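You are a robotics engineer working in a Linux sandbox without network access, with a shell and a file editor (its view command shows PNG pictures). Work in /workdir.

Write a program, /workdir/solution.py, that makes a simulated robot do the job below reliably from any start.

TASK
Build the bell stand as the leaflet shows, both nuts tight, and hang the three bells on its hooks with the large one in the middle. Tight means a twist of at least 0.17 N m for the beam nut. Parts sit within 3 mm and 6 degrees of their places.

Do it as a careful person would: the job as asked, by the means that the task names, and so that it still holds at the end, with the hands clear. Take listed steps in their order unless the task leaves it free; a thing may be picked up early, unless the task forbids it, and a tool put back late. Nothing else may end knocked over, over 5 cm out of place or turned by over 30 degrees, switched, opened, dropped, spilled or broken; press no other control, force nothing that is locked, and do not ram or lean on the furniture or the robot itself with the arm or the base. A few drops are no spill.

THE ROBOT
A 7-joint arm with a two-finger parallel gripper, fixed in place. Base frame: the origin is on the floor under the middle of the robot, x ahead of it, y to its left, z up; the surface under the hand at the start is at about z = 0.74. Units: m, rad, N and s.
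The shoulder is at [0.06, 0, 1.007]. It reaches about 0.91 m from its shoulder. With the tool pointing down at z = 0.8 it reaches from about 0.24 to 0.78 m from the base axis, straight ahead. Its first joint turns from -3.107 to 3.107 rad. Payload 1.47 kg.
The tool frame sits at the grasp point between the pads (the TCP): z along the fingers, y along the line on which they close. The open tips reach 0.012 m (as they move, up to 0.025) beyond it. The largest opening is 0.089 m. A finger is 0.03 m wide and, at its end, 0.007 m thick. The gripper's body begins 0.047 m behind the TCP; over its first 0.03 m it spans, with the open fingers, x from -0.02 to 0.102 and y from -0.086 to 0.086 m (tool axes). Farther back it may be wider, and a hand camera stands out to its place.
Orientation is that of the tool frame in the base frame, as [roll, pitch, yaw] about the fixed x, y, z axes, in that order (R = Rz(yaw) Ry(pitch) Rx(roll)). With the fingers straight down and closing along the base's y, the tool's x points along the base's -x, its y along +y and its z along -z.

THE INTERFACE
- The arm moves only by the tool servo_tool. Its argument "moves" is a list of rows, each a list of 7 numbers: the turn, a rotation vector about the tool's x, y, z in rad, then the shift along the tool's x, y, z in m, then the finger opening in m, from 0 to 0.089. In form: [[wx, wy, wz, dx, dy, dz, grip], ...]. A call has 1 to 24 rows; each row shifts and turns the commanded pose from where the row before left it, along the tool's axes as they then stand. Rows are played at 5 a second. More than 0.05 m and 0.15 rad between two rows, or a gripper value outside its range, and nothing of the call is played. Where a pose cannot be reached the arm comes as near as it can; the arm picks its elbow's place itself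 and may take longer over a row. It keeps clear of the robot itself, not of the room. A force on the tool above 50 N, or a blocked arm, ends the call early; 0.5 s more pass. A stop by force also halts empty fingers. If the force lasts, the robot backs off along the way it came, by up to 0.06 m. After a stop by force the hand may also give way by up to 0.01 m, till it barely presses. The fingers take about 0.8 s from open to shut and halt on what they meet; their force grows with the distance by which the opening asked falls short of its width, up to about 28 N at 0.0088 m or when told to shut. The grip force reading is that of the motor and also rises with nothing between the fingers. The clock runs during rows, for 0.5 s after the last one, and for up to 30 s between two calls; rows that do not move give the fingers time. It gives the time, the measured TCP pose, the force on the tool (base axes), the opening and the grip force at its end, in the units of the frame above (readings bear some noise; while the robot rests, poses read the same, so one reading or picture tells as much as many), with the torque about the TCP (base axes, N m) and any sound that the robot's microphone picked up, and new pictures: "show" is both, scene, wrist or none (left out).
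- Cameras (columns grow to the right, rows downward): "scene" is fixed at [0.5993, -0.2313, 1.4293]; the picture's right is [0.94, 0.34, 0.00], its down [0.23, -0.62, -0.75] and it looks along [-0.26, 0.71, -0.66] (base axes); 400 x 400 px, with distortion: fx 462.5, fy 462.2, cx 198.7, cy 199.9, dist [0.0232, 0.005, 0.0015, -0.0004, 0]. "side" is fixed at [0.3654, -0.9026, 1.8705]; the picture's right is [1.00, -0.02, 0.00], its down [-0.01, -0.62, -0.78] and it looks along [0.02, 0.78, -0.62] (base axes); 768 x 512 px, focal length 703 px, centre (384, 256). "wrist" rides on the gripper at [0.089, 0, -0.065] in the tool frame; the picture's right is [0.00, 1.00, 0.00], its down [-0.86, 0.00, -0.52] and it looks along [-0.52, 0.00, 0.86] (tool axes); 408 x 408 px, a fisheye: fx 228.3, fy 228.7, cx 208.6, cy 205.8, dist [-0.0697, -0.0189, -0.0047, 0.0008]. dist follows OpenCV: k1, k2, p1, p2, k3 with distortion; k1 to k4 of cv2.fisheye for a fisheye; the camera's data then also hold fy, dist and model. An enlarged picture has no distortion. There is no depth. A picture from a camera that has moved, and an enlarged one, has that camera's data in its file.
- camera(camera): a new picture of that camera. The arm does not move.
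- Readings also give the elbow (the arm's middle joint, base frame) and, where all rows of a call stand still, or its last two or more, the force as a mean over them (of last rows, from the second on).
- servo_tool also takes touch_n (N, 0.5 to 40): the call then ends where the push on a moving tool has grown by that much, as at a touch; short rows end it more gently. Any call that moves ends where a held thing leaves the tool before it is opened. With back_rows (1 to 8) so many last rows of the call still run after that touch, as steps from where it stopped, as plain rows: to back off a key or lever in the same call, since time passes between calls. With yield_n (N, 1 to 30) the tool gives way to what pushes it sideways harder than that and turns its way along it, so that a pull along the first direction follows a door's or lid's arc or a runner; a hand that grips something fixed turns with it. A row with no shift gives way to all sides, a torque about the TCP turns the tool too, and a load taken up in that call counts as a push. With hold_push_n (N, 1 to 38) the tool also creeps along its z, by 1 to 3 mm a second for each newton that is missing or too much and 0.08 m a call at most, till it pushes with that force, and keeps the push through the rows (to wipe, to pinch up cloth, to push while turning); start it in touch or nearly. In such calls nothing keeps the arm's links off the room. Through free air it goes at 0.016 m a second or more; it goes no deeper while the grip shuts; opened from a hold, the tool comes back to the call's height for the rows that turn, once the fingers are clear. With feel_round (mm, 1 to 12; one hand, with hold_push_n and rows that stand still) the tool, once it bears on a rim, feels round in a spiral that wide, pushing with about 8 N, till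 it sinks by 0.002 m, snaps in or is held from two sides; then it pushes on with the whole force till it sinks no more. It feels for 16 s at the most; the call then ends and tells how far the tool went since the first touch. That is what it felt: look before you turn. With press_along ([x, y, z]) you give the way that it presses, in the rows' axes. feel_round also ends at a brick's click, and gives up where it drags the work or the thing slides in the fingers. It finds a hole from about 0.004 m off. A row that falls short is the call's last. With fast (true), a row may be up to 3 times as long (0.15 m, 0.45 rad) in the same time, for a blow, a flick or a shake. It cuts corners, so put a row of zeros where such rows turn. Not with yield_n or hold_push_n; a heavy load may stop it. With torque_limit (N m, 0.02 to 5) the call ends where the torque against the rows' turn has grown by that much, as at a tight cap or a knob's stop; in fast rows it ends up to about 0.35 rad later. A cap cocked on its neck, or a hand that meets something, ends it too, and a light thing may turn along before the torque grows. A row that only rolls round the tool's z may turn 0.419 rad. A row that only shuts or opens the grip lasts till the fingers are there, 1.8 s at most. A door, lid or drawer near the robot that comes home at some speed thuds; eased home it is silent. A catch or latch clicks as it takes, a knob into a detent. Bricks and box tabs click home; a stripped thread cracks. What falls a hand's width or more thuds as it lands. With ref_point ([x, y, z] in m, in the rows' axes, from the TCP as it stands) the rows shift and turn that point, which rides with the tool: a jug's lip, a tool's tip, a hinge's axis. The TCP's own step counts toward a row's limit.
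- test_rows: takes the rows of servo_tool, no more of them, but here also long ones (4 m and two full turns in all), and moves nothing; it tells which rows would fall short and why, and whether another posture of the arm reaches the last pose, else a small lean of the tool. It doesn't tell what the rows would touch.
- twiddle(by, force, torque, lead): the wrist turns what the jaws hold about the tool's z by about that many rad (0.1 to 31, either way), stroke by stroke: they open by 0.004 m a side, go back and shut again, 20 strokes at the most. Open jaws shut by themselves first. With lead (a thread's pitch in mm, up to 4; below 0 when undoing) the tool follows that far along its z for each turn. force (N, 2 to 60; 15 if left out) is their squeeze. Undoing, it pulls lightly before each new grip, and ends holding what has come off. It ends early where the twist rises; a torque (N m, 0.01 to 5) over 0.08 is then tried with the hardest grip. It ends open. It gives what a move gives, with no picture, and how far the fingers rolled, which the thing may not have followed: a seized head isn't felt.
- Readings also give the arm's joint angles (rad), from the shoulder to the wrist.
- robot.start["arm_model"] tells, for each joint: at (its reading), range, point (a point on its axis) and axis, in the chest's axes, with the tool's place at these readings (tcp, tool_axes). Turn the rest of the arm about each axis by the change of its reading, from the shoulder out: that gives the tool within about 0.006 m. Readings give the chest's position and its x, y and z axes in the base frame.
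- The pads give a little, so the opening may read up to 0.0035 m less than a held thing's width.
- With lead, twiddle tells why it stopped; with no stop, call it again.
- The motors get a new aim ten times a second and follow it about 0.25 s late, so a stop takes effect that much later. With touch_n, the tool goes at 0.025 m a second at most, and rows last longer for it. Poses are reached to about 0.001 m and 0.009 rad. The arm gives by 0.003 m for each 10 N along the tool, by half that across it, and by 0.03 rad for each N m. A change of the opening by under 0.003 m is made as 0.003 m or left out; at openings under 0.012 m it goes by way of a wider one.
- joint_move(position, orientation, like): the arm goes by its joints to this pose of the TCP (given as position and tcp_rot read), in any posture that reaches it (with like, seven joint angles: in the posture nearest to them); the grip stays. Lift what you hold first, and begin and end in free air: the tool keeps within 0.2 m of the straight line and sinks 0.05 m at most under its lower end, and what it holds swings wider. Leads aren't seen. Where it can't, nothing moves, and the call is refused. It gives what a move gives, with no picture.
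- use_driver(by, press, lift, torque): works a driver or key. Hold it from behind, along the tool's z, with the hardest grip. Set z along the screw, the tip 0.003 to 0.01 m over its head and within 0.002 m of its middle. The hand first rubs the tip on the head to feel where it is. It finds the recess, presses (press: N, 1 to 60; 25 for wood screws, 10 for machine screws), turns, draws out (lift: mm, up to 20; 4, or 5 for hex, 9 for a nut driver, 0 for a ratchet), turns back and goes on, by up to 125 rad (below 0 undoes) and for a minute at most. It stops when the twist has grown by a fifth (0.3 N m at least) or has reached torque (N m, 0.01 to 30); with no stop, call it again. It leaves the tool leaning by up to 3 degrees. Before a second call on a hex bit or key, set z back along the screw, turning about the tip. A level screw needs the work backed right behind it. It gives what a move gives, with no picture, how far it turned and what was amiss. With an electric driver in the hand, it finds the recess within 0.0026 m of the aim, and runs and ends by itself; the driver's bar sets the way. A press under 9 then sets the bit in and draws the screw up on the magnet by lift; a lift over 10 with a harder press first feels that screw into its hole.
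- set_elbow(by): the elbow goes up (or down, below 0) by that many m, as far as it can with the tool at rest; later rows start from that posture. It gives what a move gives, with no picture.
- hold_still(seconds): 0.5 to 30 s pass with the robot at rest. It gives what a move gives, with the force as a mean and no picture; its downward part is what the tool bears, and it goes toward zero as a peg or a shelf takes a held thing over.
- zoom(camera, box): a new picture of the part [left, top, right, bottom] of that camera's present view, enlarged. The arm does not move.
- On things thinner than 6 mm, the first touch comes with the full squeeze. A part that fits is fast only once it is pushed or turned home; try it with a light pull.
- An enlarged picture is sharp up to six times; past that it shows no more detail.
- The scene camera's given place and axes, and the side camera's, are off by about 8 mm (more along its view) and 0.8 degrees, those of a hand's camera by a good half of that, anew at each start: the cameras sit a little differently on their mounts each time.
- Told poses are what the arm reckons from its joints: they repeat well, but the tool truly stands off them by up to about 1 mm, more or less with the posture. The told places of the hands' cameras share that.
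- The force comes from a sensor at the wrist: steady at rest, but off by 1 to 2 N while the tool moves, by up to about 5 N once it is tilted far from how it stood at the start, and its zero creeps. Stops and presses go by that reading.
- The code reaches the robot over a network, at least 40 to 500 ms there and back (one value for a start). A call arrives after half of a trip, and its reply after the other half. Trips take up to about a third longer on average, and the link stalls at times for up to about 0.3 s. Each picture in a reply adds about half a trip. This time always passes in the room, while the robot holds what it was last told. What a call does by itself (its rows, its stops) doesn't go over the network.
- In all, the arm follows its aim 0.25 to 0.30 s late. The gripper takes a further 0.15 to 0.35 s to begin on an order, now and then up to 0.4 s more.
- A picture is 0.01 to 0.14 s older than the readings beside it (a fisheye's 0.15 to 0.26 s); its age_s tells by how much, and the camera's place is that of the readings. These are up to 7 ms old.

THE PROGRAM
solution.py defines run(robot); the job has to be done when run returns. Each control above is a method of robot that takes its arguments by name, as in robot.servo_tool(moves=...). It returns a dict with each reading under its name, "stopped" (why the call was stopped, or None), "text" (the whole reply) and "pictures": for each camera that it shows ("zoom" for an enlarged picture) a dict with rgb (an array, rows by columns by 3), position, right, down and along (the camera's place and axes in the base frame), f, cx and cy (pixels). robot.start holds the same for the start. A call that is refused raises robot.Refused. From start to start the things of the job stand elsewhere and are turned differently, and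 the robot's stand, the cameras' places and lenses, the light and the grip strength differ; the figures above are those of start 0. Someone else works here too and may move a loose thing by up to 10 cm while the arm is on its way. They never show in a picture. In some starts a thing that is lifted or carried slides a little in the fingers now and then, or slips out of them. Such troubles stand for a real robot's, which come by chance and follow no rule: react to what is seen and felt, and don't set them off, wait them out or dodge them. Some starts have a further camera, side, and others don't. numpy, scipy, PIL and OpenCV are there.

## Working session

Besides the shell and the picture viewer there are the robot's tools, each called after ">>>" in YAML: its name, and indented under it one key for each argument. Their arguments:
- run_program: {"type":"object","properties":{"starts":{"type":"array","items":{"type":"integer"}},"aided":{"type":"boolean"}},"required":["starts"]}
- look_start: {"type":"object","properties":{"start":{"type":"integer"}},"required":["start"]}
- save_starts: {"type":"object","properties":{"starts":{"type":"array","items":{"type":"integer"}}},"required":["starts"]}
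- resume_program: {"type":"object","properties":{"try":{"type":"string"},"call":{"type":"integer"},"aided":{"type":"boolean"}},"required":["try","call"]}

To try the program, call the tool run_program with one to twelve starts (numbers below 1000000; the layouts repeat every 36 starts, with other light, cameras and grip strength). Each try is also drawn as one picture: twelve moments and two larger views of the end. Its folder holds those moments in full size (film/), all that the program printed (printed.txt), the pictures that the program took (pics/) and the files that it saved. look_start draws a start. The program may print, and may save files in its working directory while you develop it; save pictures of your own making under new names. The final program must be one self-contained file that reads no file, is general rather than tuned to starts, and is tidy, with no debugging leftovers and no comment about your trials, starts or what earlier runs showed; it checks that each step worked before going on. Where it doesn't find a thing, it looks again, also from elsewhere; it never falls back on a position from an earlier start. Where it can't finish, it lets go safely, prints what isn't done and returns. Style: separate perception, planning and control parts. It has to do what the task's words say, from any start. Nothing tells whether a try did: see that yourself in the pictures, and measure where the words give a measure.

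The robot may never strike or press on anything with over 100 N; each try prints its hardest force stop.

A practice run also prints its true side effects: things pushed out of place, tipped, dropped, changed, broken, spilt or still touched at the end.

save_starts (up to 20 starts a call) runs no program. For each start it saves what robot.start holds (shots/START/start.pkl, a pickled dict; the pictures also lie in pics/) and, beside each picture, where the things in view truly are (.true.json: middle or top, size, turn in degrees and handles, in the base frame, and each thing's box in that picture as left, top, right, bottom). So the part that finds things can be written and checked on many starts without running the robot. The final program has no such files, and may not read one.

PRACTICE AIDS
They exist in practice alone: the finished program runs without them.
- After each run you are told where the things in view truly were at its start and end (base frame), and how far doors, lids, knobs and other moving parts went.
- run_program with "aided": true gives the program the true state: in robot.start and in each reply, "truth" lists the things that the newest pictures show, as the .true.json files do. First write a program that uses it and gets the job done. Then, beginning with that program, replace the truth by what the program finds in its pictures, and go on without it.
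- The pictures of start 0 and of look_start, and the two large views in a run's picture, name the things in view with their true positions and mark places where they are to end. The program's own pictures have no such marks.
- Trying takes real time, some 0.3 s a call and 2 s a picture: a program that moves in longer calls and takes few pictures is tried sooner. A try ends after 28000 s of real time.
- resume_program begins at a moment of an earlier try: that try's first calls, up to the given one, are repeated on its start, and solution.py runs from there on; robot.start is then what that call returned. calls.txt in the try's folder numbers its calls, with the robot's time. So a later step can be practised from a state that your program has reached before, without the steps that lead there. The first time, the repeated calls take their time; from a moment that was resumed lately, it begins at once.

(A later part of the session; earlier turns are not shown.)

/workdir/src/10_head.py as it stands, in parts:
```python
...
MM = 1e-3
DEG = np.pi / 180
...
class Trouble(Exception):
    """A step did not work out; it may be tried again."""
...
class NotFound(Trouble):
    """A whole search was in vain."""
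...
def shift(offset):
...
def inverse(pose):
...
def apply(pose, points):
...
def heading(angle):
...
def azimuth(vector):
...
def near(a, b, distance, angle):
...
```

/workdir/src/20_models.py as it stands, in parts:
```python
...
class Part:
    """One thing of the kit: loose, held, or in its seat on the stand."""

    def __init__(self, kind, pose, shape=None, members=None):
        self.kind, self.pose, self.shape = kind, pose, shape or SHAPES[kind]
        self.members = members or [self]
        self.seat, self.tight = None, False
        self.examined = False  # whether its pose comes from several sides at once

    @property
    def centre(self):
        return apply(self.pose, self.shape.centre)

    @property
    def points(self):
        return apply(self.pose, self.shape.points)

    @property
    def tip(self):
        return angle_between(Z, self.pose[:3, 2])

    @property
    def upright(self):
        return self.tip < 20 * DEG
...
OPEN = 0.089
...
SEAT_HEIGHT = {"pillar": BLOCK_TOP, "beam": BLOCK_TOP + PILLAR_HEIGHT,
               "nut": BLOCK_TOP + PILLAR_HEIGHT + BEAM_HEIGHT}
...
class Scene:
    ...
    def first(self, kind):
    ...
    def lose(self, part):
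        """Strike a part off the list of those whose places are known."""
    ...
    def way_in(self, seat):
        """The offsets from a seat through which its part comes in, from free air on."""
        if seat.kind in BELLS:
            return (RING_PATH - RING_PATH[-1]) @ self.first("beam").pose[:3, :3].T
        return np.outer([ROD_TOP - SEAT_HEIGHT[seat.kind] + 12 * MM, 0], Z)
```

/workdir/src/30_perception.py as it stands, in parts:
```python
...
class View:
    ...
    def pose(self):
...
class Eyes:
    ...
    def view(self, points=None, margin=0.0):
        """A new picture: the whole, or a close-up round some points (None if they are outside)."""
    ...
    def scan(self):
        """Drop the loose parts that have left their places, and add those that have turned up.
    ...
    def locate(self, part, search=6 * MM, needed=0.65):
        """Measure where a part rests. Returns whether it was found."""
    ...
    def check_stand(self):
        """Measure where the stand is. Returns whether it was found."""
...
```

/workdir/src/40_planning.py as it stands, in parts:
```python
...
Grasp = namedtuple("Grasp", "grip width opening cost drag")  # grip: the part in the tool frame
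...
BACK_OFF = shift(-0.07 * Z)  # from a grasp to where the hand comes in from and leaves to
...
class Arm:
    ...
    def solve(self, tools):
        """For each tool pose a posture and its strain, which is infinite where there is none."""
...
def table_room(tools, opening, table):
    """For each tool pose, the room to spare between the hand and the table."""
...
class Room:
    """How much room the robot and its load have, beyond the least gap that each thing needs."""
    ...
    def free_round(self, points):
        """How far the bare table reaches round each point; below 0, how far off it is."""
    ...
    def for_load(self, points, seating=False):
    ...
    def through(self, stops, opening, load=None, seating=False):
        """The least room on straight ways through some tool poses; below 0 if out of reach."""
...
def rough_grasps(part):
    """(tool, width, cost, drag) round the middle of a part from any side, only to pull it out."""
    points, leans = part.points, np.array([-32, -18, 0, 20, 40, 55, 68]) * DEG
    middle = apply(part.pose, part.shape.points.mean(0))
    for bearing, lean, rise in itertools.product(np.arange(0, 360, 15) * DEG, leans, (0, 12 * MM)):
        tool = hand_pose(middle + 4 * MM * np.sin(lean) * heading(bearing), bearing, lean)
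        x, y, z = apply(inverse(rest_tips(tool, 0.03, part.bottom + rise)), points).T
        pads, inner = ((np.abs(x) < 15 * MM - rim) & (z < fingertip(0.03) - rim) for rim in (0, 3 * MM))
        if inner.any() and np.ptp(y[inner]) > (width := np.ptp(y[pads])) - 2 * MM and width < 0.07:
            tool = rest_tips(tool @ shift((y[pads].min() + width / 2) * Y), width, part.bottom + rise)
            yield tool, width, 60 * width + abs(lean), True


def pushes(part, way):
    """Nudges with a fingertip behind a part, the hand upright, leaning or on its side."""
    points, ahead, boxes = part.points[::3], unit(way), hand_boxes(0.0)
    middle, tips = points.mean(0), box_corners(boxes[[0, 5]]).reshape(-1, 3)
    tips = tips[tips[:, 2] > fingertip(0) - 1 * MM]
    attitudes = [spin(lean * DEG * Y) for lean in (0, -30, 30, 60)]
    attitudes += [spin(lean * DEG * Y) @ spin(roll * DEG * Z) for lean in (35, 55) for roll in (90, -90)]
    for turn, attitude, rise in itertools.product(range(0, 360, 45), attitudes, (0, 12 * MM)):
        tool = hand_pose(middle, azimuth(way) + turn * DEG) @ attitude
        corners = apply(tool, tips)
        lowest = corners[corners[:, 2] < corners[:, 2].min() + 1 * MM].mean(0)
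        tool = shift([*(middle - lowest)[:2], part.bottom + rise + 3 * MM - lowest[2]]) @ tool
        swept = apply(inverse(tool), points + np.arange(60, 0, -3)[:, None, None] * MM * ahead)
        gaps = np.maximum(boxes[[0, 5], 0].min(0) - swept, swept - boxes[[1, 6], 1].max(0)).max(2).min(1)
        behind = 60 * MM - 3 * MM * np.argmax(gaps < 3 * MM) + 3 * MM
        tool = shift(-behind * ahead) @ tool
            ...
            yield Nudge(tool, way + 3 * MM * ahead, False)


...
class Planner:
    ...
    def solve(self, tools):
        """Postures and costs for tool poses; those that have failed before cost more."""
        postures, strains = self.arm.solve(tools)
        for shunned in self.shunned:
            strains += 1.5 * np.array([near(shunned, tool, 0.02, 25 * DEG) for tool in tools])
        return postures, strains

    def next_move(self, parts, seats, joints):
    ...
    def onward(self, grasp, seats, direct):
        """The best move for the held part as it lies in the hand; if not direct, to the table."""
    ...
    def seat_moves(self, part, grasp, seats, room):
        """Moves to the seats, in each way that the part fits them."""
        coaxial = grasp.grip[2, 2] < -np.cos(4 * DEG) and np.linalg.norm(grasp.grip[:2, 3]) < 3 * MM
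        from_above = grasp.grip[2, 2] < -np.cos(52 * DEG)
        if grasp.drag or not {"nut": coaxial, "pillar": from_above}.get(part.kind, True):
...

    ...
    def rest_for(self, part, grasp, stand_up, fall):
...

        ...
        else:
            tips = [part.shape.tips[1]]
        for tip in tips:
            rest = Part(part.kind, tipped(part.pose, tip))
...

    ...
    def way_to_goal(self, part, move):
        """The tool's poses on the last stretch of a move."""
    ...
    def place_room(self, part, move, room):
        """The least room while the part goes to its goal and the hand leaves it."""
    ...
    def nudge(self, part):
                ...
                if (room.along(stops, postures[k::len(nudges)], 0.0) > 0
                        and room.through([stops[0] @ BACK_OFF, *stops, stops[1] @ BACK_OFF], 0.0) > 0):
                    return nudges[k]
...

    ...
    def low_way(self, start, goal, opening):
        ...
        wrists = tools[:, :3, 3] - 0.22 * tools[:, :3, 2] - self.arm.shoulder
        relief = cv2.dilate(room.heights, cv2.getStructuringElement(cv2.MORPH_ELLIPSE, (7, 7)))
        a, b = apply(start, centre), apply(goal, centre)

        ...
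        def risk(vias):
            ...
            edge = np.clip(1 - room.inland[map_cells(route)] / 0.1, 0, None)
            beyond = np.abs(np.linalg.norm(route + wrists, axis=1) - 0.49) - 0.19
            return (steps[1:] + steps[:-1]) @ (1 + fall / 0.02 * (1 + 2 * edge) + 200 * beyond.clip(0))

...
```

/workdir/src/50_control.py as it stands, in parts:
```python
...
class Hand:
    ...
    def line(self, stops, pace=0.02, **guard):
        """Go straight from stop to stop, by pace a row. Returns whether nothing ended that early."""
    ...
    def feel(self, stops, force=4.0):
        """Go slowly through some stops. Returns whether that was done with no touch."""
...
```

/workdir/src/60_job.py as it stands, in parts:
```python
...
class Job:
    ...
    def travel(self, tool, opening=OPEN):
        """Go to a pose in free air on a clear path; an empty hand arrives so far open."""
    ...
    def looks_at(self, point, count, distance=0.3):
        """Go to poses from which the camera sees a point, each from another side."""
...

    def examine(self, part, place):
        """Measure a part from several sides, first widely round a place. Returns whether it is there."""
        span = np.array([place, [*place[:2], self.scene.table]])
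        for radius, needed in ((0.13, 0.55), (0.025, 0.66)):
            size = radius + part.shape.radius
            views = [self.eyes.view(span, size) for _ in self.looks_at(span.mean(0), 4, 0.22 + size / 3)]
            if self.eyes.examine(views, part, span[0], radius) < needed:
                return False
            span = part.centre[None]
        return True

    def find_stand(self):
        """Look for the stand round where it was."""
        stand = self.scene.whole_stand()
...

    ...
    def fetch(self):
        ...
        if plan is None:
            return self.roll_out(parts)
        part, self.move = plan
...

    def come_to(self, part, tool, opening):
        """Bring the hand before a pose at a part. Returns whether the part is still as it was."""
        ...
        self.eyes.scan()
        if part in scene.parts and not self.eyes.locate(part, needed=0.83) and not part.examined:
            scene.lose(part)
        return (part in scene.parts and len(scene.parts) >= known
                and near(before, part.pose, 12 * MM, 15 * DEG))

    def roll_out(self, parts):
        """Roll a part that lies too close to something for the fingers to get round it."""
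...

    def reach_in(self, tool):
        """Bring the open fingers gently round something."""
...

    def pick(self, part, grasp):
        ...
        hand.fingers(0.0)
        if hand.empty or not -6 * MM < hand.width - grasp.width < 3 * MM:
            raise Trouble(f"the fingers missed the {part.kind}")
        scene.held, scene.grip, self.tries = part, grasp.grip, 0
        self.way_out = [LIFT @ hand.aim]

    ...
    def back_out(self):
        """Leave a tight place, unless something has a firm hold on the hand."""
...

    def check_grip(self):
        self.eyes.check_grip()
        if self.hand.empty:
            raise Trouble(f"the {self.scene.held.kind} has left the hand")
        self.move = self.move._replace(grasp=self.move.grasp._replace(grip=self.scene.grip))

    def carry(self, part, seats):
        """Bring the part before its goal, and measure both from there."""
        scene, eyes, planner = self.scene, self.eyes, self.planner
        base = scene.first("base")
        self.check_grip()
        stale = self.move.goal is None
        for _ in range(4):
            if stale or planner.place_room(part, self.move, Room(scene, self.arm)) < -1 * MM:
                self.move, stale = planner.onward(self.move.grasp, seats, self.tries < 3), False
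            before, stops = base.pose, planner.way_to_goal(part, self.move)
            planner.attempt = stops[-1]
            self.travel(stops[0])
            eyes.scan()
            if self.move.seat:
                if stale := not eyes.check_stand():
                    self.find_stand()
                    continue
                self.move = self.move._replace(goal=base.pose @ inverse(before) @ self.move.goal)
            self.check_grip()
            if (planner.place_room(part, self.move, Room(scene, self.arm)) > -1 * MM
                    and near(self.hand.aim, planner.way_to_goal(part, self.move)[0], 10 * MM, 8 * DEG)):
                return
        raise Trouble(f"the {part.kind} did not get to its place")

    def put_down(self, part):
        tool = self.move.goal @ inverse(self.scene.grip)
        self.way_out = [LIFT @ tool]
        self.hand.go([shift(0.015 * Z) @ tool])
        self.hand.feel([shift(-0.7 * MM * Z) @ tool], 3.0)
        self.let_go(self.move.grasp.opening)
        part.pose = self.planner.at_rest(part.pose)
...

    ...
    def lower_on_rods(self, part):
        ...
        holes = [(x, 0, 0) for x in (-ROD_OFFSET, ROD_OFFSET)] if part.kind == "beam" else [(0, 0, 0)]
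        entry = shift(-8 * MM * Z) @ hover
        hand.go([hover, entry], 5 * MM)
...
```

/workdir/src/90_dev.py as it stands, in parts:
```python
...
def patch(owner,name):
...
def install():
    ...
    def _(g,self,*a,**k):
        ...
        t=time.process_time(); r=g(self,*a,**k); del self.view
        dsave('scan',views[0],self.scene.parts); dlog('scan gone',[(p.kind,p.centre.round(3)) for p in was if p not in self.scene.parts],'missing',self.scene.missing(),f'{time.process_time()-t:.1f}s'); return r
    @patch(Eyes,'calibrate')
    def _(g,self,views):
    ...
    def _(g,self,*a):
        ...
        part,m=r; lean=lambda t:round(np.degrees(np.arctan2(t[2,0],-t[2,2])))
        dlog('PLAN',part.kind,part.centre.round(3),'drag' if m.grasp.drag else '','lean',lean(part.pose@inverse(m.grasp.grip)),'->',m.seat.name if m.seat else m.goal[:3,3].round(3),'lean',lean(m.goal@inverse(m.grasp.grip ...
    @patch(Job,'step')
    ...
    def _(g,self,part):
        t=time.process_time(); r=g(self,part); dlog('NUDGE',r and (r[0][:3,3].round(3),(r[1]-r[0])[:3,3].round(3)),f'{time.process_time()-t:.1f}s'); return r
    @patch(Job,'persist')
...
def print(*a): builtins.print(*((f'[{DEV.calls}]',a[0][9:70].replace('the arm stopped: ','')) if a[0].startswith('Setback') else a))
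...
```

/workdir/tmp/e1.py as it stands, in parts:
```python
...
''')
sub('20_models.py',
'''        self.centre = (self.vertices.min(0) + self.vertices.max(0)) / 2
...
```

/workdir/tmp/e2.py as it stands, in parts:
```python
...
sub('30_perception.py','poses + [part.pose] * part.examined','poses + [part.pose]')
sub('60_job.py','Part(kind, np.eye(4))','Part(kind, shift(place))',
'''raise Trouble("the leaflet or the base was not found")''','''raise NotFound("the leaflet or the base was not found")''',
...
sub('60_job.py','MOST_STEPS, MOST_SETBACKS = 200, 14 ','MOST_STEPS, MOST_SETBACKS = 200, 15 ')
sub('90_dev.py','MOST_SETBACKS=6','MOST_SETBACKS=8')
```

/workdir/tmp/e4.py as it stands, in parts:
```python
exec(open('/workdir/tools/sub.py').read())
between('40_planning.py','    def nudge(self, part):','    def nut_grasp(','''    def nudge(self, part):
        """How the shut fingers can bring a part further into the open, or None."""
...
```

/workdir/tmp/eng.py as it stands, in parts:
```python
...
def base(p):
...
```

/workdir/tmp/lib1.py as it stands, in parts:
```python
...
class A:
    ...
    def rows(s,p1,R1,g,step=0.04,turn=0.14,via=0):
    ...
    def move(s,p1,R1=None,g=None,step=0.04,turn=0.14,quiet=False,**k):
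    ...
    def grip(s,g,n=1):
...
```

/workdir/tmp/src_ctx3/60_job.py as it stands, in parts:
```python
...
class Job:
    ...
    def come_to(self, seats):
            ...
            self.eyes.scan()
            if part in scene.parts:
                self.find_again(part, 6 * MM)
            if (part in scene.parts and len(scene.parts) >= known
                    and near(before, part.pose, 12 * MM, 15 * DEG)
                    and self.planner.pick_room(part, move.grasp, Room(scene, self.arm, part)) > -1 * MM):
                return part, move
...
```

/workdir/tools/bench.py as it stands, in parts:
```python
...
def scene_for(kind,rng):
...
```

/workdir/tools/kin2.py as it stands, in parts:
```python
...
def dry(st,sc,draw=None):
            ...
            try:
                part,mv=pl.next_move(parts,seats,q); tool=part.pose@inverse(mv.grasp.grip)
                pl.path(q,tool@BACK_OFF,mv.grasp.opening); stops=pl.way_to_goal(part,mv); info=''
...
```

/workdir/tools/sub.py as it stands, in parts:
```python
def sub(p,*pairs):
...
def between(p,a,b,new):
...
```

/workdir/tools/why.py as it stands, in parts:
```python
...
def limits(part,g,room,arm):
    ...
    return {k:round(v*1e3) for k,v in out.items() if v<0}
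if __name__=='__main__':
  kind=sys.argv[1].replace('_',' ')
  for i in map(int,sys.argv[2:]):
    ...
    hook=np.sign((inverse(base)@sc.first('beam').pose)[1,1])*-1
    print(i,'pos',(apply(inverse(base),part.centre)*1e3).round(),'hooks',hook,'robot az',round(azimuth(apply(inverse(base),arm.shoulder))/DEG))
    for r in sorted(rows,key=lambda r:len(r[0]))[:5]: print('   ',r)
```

```bash
cd /workdir && export OPENBLAS_NUM_THREADS=1 && cat > tools/why2.py <<'E'
exec(open('/workdir/tools/why.py').read().split("if __name__=='__main__':\n  kind")[0])
kind=sys.argv[1].replace('_',' ')
for i in map(int,sys.argv[2:]):
    n,sc,arm,pl,part,seats,on=scene_for(kind,np.random.default_rng(i)); room=Room(sc,arm,part); base=sc.first('base').pose; rows=[]; opts=[]
    points = part.points[::3] + 5 * MM * Z
    least, before = min(room.for_load(points), 0) - 1 * MM, room.free_round(points).mean()
    for way in map(heading, azimuth(part.pose[:3, 2]) + np.arange(0, 360, 30) * DEG):
        for d in np.arange(1, 10) * 10 * MM:
            if room.for_load(points + d * way) < least: break
        gain=min(room.free_round(points+(d-.01)*way).mean(),.08)-before
        if gain>.002:
            opts.append((round(azimuth(way@base[:3,:3])/DEG),round(d*100-1),round(gain*1e3)))
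            for g in pushes(part,way*(d-.01)):
                if arm.solve([g.tool])[1][0]<np.inf:
                    t=inverse(base)@g.tool; l=limits(part,Grasp(inverse(g.tool)@part.pose,0,0.0,0,0),room,arm); rows.append((l,opts[-1][0],t[:3,2].round(1),t[:3,0].round(1)))
    hook=np.sign((inverse(base)@sc.first('beam').pose)[1,1])*-1
    print(i,'pos',(apply(inverse(base),part.centre)*1e3).round(),'hooks',hook,'robot az',round(azimuth(apply(inverse(base),arm.shoulder))/DEG),opts,len(rows))
    for r in sorted(rows,key=lambda r:len(r[0]))[:4]: print('   ',r)
E
python3 tools/why2.py nut 55 37 42 4 25 50; python3 tools/why.py nut 55 37
```

```text
55 pos [130. -39.  12.] hooks 1.0 robot az 119 [(-93, 8, 60), (-63, 8, 40), (-33, 8, 16), (-3, 8, 8), (27, 8, 21), (57, 8, 24)] 113
    ({}, 57, array([ 0.,  0., -1.]), array([-1. , -0.2,  0. ]))
    ({}, 57, array([ 0.,  0., -1.]), array([1. , 0.2, 0. ]))
    ({'st-pad': -1}, -93, array([-0.4, -0.3, -0.9]), array([ 0.6,  0.6, -0.5]))
    ({'st-pad': -1}, -93, array([-0.4, -0.4, -0.8]), array([-0.7,  0.7,  0. ]))
37 pos [137.  27.  12.] hooks -1.0 robot az -70 [(78, 4, 9), (108, 4, 3), (-72, 8, 27), (-42, 8, 13), (18, 8, 19), (48, 5, 12)] 183
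    ({}, 78, array([-0.5, -0.3, -0.8]), array([-0.5,  0.8,  0. ]))
    ({}, 108, array([-0.2, -0.4, -0.9]), array([-0.4, -0.8,  0.5]))
    ({}, 108, array([-0.3, -0.5, -0.8]), array([-0.9,  0.5,  0. ]))
    ({}, 108, array([-0.3, -0.5, -0.8]), array([-0.9,  0.5,  0. ]))
42 pos [10. 59. 12.] hooks -1.0 robot az -91 [(57, 5, 5), (87, 5, 4), (117, 6, 9), (147, 8, 29), (177, 8, 5), (27, 7, 4)] 163
    ({'reach': -10}, 57, array([-0.3, -0.5, -0.8]), array([-0.8,  0.5,  0. ]))
    ({'reach': -10}, 57, array([ 0.1, -0.6, -0.8]), array([-1. , -0.2,  0. ]))
    ({'st-cam': -1}, 147, array([ 0.5, -0.3, -0.8]), array([-0.5, -0.8,  0. ]))
    ({'reach': -10}, 177, array([ 0.4, -0.4, -0.8]), array([-0.7, -0.7,  0. ]))
4 pos [ 67. -26.  24.] hooks -1.0 robot az -78 [(96, 8, 13), (-174, 8, 2), (-144, 8, 31), (-114, 8, 54), (-84, 8, 37), (-54, 4, 19), (-24, 8, 15)] 196
    ({}, 96, array([ 0.3,  0.4, -0.9]), array([-0.6, -0.7, -0.5]))
    ({}, 96, array([-0.4,  0.3, -0.9]), array([ 0.7, -0.6, -0.5]))
    ({}, -174, array([ 0.5,  0.6, -0.6]), array([ 0.8, -0.6,  0. ]))
    ({'st-cam': -1}, 96, array([-0.4,  0.3, -0.9]), array([-0.7,  0.6,  0.5]))
25 pos [-34. -18.  29.] hooks 1.0 robot az 124 [(-127, 7, 40), (-97, 5, 40), (-67, 5, 39), (-37, 7, 37), (83, 8, 46), (113, 8, 40), (-157, 8, 35)] 251
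    ({'leaf': -33}, 83, array([ 0.4,  0.3, -0.9]), array([-0.7, -0.5, -0.5]))
    ({'leaf': -55}, 113, array([ 0.5,  0.2, -0.8]), array([ 0.4, -0.9,  0. ]))
    ({'st-palm': -1, 'st-stalk': -1}, -97, array([ 0.1,  0.5, -0.9]), array([0.1, 0.9, 0.5]))
    ({'st-palm': 0, 'st-body': -1}, -37, array([-0.5, -0.7, -0.6]), array([ 0.8, -0.6,  0. ]))
50 pos [ 52. -20.  29.] hooks -1.0 robot az -82 [(93, 8, 35), (123, 8, 23), (-177, 3, 5), (-147, 8, 40), (-117, 8, 66), (-87, 8, 75), (-57, 8, 62), (-27, 8, 37), (3, 1, 3)] 344
    ({}, 123, array([ 0.7,  0.4, -0.6]), array([ 0.5, -0.8,  0. ]))
    ({}, 123, array([ 0.7,  0.4, -0.6]), array([-0.5,  0.8,  0. ]))
    ({'st-cam': -1}, 93, array([-0.4,  0.3, -0.9]), array([-0.6,  0.6,  0.5]))
    ({'st-stalk': -1}, 93, array([-0.6, -0. , -0.8]), array([-0.1,  1. ,  0. ]))
55 pos [130. -39.  12.] hooks 1.0 robot az 119
    ({'st-fing': -1}, -127, 68)
    ({'st-body': -1, 'st-sidebox': -1}, -37, 0)
    ({'st-body': -1, 'st-sidebox': -1}, -22, 0)
    ({'st-pad': -1, 'st-fing': -1}, 8, -18)
    ({'st-pad': -1, 'st-fing': -1}, -142, 55)
37 pos [137.  27.  12.] hooks -1.0 robot az -70
    ({}, 176, 40)
    ({'st-sidebox': -1}, 11, -18)
    ({'st-pad': -1}, 161, 40)
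    ({'st-cam': -1}, -169, 40)
    ({'lo-body': -3}, -169, 55)
```

```bash
cd /workdir && export OPENBLAS_NUM_THREADS=1 && cat > tmp/e5.py <<'E'
exec(open('/workdir/tools/sub.py').read())
sub('20_models.py','ROD_TOP - SEAT_HEIGHT[seat.kind] + 12 * MM','ROD_TOP - SEAT_HEIGHT[seat.kind] + 22 * MM',
'''    @property
    def bottom(self):''','''    @property
    def lies_plainly(self):
        """Whether it stands, or lies on its side in the usual way."""
        return min(abs(self.tip - tip) for tip in self.shape.tips[:2]) < 5 * DEG

    @property
    def bottom(self):''')
sub('40_planning.py',
'''            yield tool, width, 60 * width + abs(lean), True
''','''            yield from ((tool, width, 60 * width + abs(lean) + drag, drag) for drag in (False, True))
''','only to pull it out."""','to get it into the open."""',
'''            tips = [part.shape.tips[1]]
''','''            tips = [part.shape.tips[1], part.tip]
''',
'''                        and room.through([stops[0] @ BACK_OFF, *stops, stops[1] @ BACK_OFF], 0.0) > 0):''',
'''                        and room.through([stops[0] @ BACK_OFF, *stops], 0.0) > 0):''',
'for turn, attitude, rise in itertools.product(range(0, 360, 45), attitudes, (0, 12 * MM)):','for turn, attitude, rise in itertools.product(range(0, 360, 30), attitudes, (0, 12 * MM)):',
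'''        coaxial = grasp.grip[2, 2] < -np.cos(4 * DEG) and np.linalg.norm(grasp.grip[:2, 3]) < 3 * MM
''','''        coaxial = (grasp.grip[2, 2] < -np.cos(4 * DEG) and np.linalg.norm(grasp.grip[:2, 3]) < 3 * MM
                   and grasp.width > 23 * MM)
''',
'''        relief = cv2.dilate(room.heights, ''','''        relief = cv2.dilate(1.07 * room.heights, ''',
'''            beyond = np.abs(np.linalg.norm(route + wrists, axis=1) - 0.49) - 0.19
            return (steps[1:] + steps[:-1]) @ (1 + fall / 0.02 * (1 + 2 * edge) + 200 * beyond.clip(0))''',
'''            cramped = np.clip(1 - room.free_round(route) / 0.05, 0, None)
            beyond = np.clip(np.abs(np.linalg.norm(route + wrists, axis=1) - 0.49) - 0.19, 0, None)
            return (steps[1:] + steps[:-1]) @ (1 + fall / 0.02 * (1 + 2 * edge + cramped) + 200 * beyond)''',
'''        postures, strains = self.arm.solve(tools)
        costs = strains + np.abs(postures - joints).max(1)
        high = table_room(tools, OPEN, scene.table) > 0.17
        return [tools[k] for k in np.argsort(costs) if costs[k] < np.inf and high[k]
''','''        sights = tools[:, :3, :3] @ sight
        too_low = np.clip(0.15 - table_room(tools, OPEN, scene.table), 0, None)
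        tools[:, :3, 3] += sights * (too_low / sights[:, 2])[:, None]
        postures, strains = self.arm.solve(tools)
        costs = strains + np.abs(postures - joints).max(1)
        return [tools[k] for k in np.argsort(costs) if costs[k] < np.inf
''')
between('60_job.py','    def examine(self, part, place):','    def find_stand','''    def examine(self, part, place):
        """Measure a part from several sides, first widely round a place. Returns whether it is there."""
        below = np.array([*place[:2], self.scene.table])
        region = [place] + [below + 0.11 * heading(bearing * DEG) for bearing in range(0, 360, 45)]
        views = [self.eyes.view(np.array(region), part.shape.radius / 2)
                 for _ in self.looks_at((place + 3 * below) / 4, 4, 0.28 + part.shape.radius / 2)]
        if self.eyes.examine(views, part, place, 0.13) < 0.55:
            return False
        views = [self.eyes.view(part.centre[None], part.shape.radius + 0.015)
                 for _ in self.looks_at(part.centre, 4, 0.2 + part.shape.radius)]
        return self.eyes.examine(views, part, part.centre, 0.02) > 0.66

''')
between('60_job.py','    def roll_out(self, parts):','    def reach_in','''    def nudge(self, parts):
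        """Push or roll a part out that lies too close to something for the fingers to get round it."""
        hand, scene = self.hand, self.scene
        part, nudge = next(((part, nudge) for part in parts if (nudge := self.planner.nudge(part))),
                           (parts[0], None))
        if nudge is None:
            scene.lose(part)
            raise NotFound(f"no way was found to move the {part.kind}")
        before = part.centre
        if not self.come_to(part, nudge.tool, 0.0):
            return
        start = shift(part.centre - before) @ nudge.tool
        part.pose = shift(nudge.way / 2) @ part.pose
        scene.lose(part)
        if nudge.pressing:
            self.reach_in(shift(3 * MM * Z) @ start)
            hand.feel([shift(-3 * MM * Z) @ start], 2.0)
            hand.line([shift(nudge.way) @ hand.aim], 3 * MM, hold_push_n=4.0)
            hand.aim, self.way_out = hand.pose, [hand.pose @ BACK_OFF]
        else:
            self.reach_in(start)
            hand.line([shift(nudge.way) @ start], 3 * MM, touch_n=6.0)
            self.way_out = [start, start @ BACK_OFF]
        self.back_out()

''')
sub('60_job.py','return self.roll_out(parts)','return self.nudge(parts)',
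'''        if part in scene.parts and not self.eyes.locate(part, needed=0.83) and not part.examined:
            scene.lose(part)
''','''        if part in scene.parts:
            plain = self.eyes.locate(part, needed=0.83) and part.lies_plainly
            if not plain and not part.examined:
                scene.lose(part)
''',
'''        if hand.empty or not -6 * MM < hand.width - grasp.width < 3 * MM:
            raise Trouble(f"the fingers missed the {part.kind}")
''','''        if hand.empty or not (grasp.drag or -6 * MM < hand.width - grasp.width < 3 * MM):
            raise Trouble(f"the fingers missed the {part.kind}")
        self.move = self.move._replace(grasp=grasp._replace(width=hand.width))
''',
'entry = shift(-8 * MM * Z) @ hover','entry = shift(-18 * MM * Z) @ hover')
between('60_job.py','    def check_grip(self):','    def put_down','''    def check_grip(self):
        """Measure how the part lies in the hand. If it has slid, its goal has to be chosen anew."""
        hand, scene, grasp = self.hand, self.scene, self.move.grasp
        self.eyes.check_grip()
        if hand.empty:
            raise Trouble(f"the {scene.held.kind} has left the hand")
        steady = near(grasp.grip, scene.grip, 6 * MM, 4 * DEG) and abs(hand.width - grasp.width) < 1.5 * MM
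        self.move = self.move._replace(grasp=grasp._replace(grip=scene.grip, width=hand.width),
                                       goal=self.move.goal if steady else None)

    def goal_holds(self, part):
        return (self.move.goal is not None
                and self.planner.place_room(part, self.move, Room(self.scene, self.arm)) > -1 * MM)

    def carry(self, part, seats):
        """Bring the part before its goal, and measure both from there."""
        eyes, planner, base = self.eyes, self.planner, self.scene.first("base")
        self.check_grip()
        for _ in range(5):
            if not self.goal_holds(part):
                self.move = planner.onward(self.move.grasp, seats, self.tries < 3)
            before, stops = base.pose, planner.way_to_goal(part, self.move)
            planner.attempt = stops[-1]
            self.travel(stops[0])
            eyes.scan()
            if self.move.seat and eyes.check_stand():
                self.move = self.move._replace(goal=base.pose @ inverse(before) @ self.move.goal)
            elif self.move.seat:
                self.move = self.move._replace(goal=None)
                self.find_stand()
            self.check_grip()
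            if self.goal_holds(part) and near(stops[0], planner.way_to_goal(part, self.move)[0], 0.01, 0.14):
                return
        raise Trouble(f"the {part.kind} did not get to its place")

''')
sub('90_dev.py',"r and (r[0][:3,3].round(3),(r[1]-r[0])[:3,3].round(3))","r and (r.tool[:3,3].round(3),r.way.round(3),r.pressing)","f'{time.process_time()-t:.1f}s'); return r\n    @patch(Job,'persist')","f'{time.process_time()-t:.1f}s'); print('nudge',r and ((r.way*1e3).round().tolist(),r.pressing)); return r\n    @patch(Job,'persist')",
"'drag' if m.grasp.drag else ''","'drag' if m.grasp.drag else '',round(m.grasp.width*1e3)")
E
python3 tmp/e5.py; sed -i 's/part,mv=pl.next_move(parts,seats,q);/part,mv=pl.next_move(parts,seats,q) or 1\/0;/' tools/kin2.py; (python3 tools/bench.py large_bell 40 0; python3 tools/kin2.py 0 2 3 11 13 16 22 25) > tmp/b1.txt 2>&1 & (python3 tools/bench.py nut 60 0) > tmp/b2.txt 2>&1; wait; cat tmp/b1.txt tmp/b2.txt | sed 's/ layout//; s/ grasps//'
```

```text
25 FAIL None 7 13 plate [-53, -19, 28] tip 106 az 89 r 0.58 leaf 25 loose 78 272 0
34 FAIL None 13 1  [-55, -58, 16] tip 106 az 11 r 0.45 leaf 29 loose 118 344 0
38 FAIL None 4 6  [26, 66, 17] tip 105 az 7 r 0.6 leaf 0 loose 150 324 0
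large bell {'push': 4, 'ok': 33, 'FAIL': 3} longest 15s
0 pi:38/18 pi:37/17 be:55/19 nuT:16/0 nu:42/24 nuT:3/0 nuT:5/0 nu:29/19 sm:24/5 la:24/4 sm:27/5 [2.99 1.11] 6
2 pi:31/17 pi:62/17 be:51/21 nuT:13/0 nu:28/19 nuT:2/0 nuT:5/0 nu:47/34 la:29/16 sm:13/7 sm:8/5 [2.89 1.39] 8
3 pi:31/18 pi:37/17 be:43/18 nuT:11/0 nu:53/22 nuT:20/0 nu:30/21 la:22/4 sm:53/5 sm:47/5 [3.47 1.09] 5
11 pi:33/17 pi:47/18 beDT: be:42/17 nuT:3/0 nuT:NOLOW nu:36/28 nuDT: nuT:7/0 nu:34/23 la:57/42 sm:53/14 sm:60/37 [3.73 1.97] 8
13 pi:35/16 pi:31/17 beDT: be:48/22 nuT:28/0 nuT:26/10 nu:34/26 nuT:9/0 nuT:14/0 nu:25/19 la:39/24 sm:8/6 sm:32/7 [3.29 1.47] 11
16 pi:43/18 pi:41/18 be:41/24 nuT:16/0 nu:70/35 nuT:48/22 nuT:NOLOW nu:27/19 sm:43/27 la:43/18 sm:15/5 [3.87 1.84] 7
22 pi:37/18 pi:49/17 be:43/17 nuT:12/0 nu:38/23 nuT:71/55 nu:26/20 sm:61/42 sm:60/43 la:64/48 [4.61 2.83] 9
25 pi:26/17 pi:27/17 beDT: be:35/22 nuT:2/0 nuT:25/14 nu:25/20 nuT:24/0 nuT:12/0 nu:68/48 sm:38/26 la:56/18 sm:43/15 [3.81 1.96] 11
10 FAIL None 12 20 plate [61, -10, 29] tip 57 az 162 r 0.45 leaf 76 loose 97 393 0
17 FAIL None 4 19  [57, -53, 17] tip 0 az 12 r 0.56 leaf 10 loose 129 372 0
25 FAIL None 13 13 plate [-34, -18, 29] tip 0 az -40 r 0.59 leaf 52 loose 100 363 0
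27 FAIL None 14 0 plate [67, 14, 29] tip 0 az 154 r 0.44 leaf 171 loose 130 373 0
31 FAIL None 9 14 plate [73, 26, 29] tip 0 az -46 r 0.57 leaf 25 loose 82 369 0
42 FAIL None 9 2  [10, 59, 12] tip 92 az 57 r 0.59 leaf 44 loose 149 274 0
48 FAIL None 13 3 plate [-44, 12, 29] tip 0 az -122 r 0.37 leaf 280 loose 106 353 0
53 FAIL None 12 19 plate [-35, -28, 24] tip 92 az -137 r 0.51 leaf 43 loose 109 308 0
55 FAIL None 7 25  [130, -39, 12] tip 92 az -93 r 0.66 leaf 135 loose 342 235 0
nut {'ok': 38, 'push': 13, 'FAIL': 9} longest 16s
```

```bash
cd /workdir && wc -l src/*.py && ls runs | tail -8
```

```text
   122 src/10_head.py
   365 src/20_models.py
   762 src/30_perception.py
   633 src/40_planning.py
   108 src/50_control.py
   461 src/60_job.py
   148 src/90_dev.py
  2599 total
020_start6
020_start7
020_start8
020_start9
021_start10
021_start12
021_start2
021_start3
```

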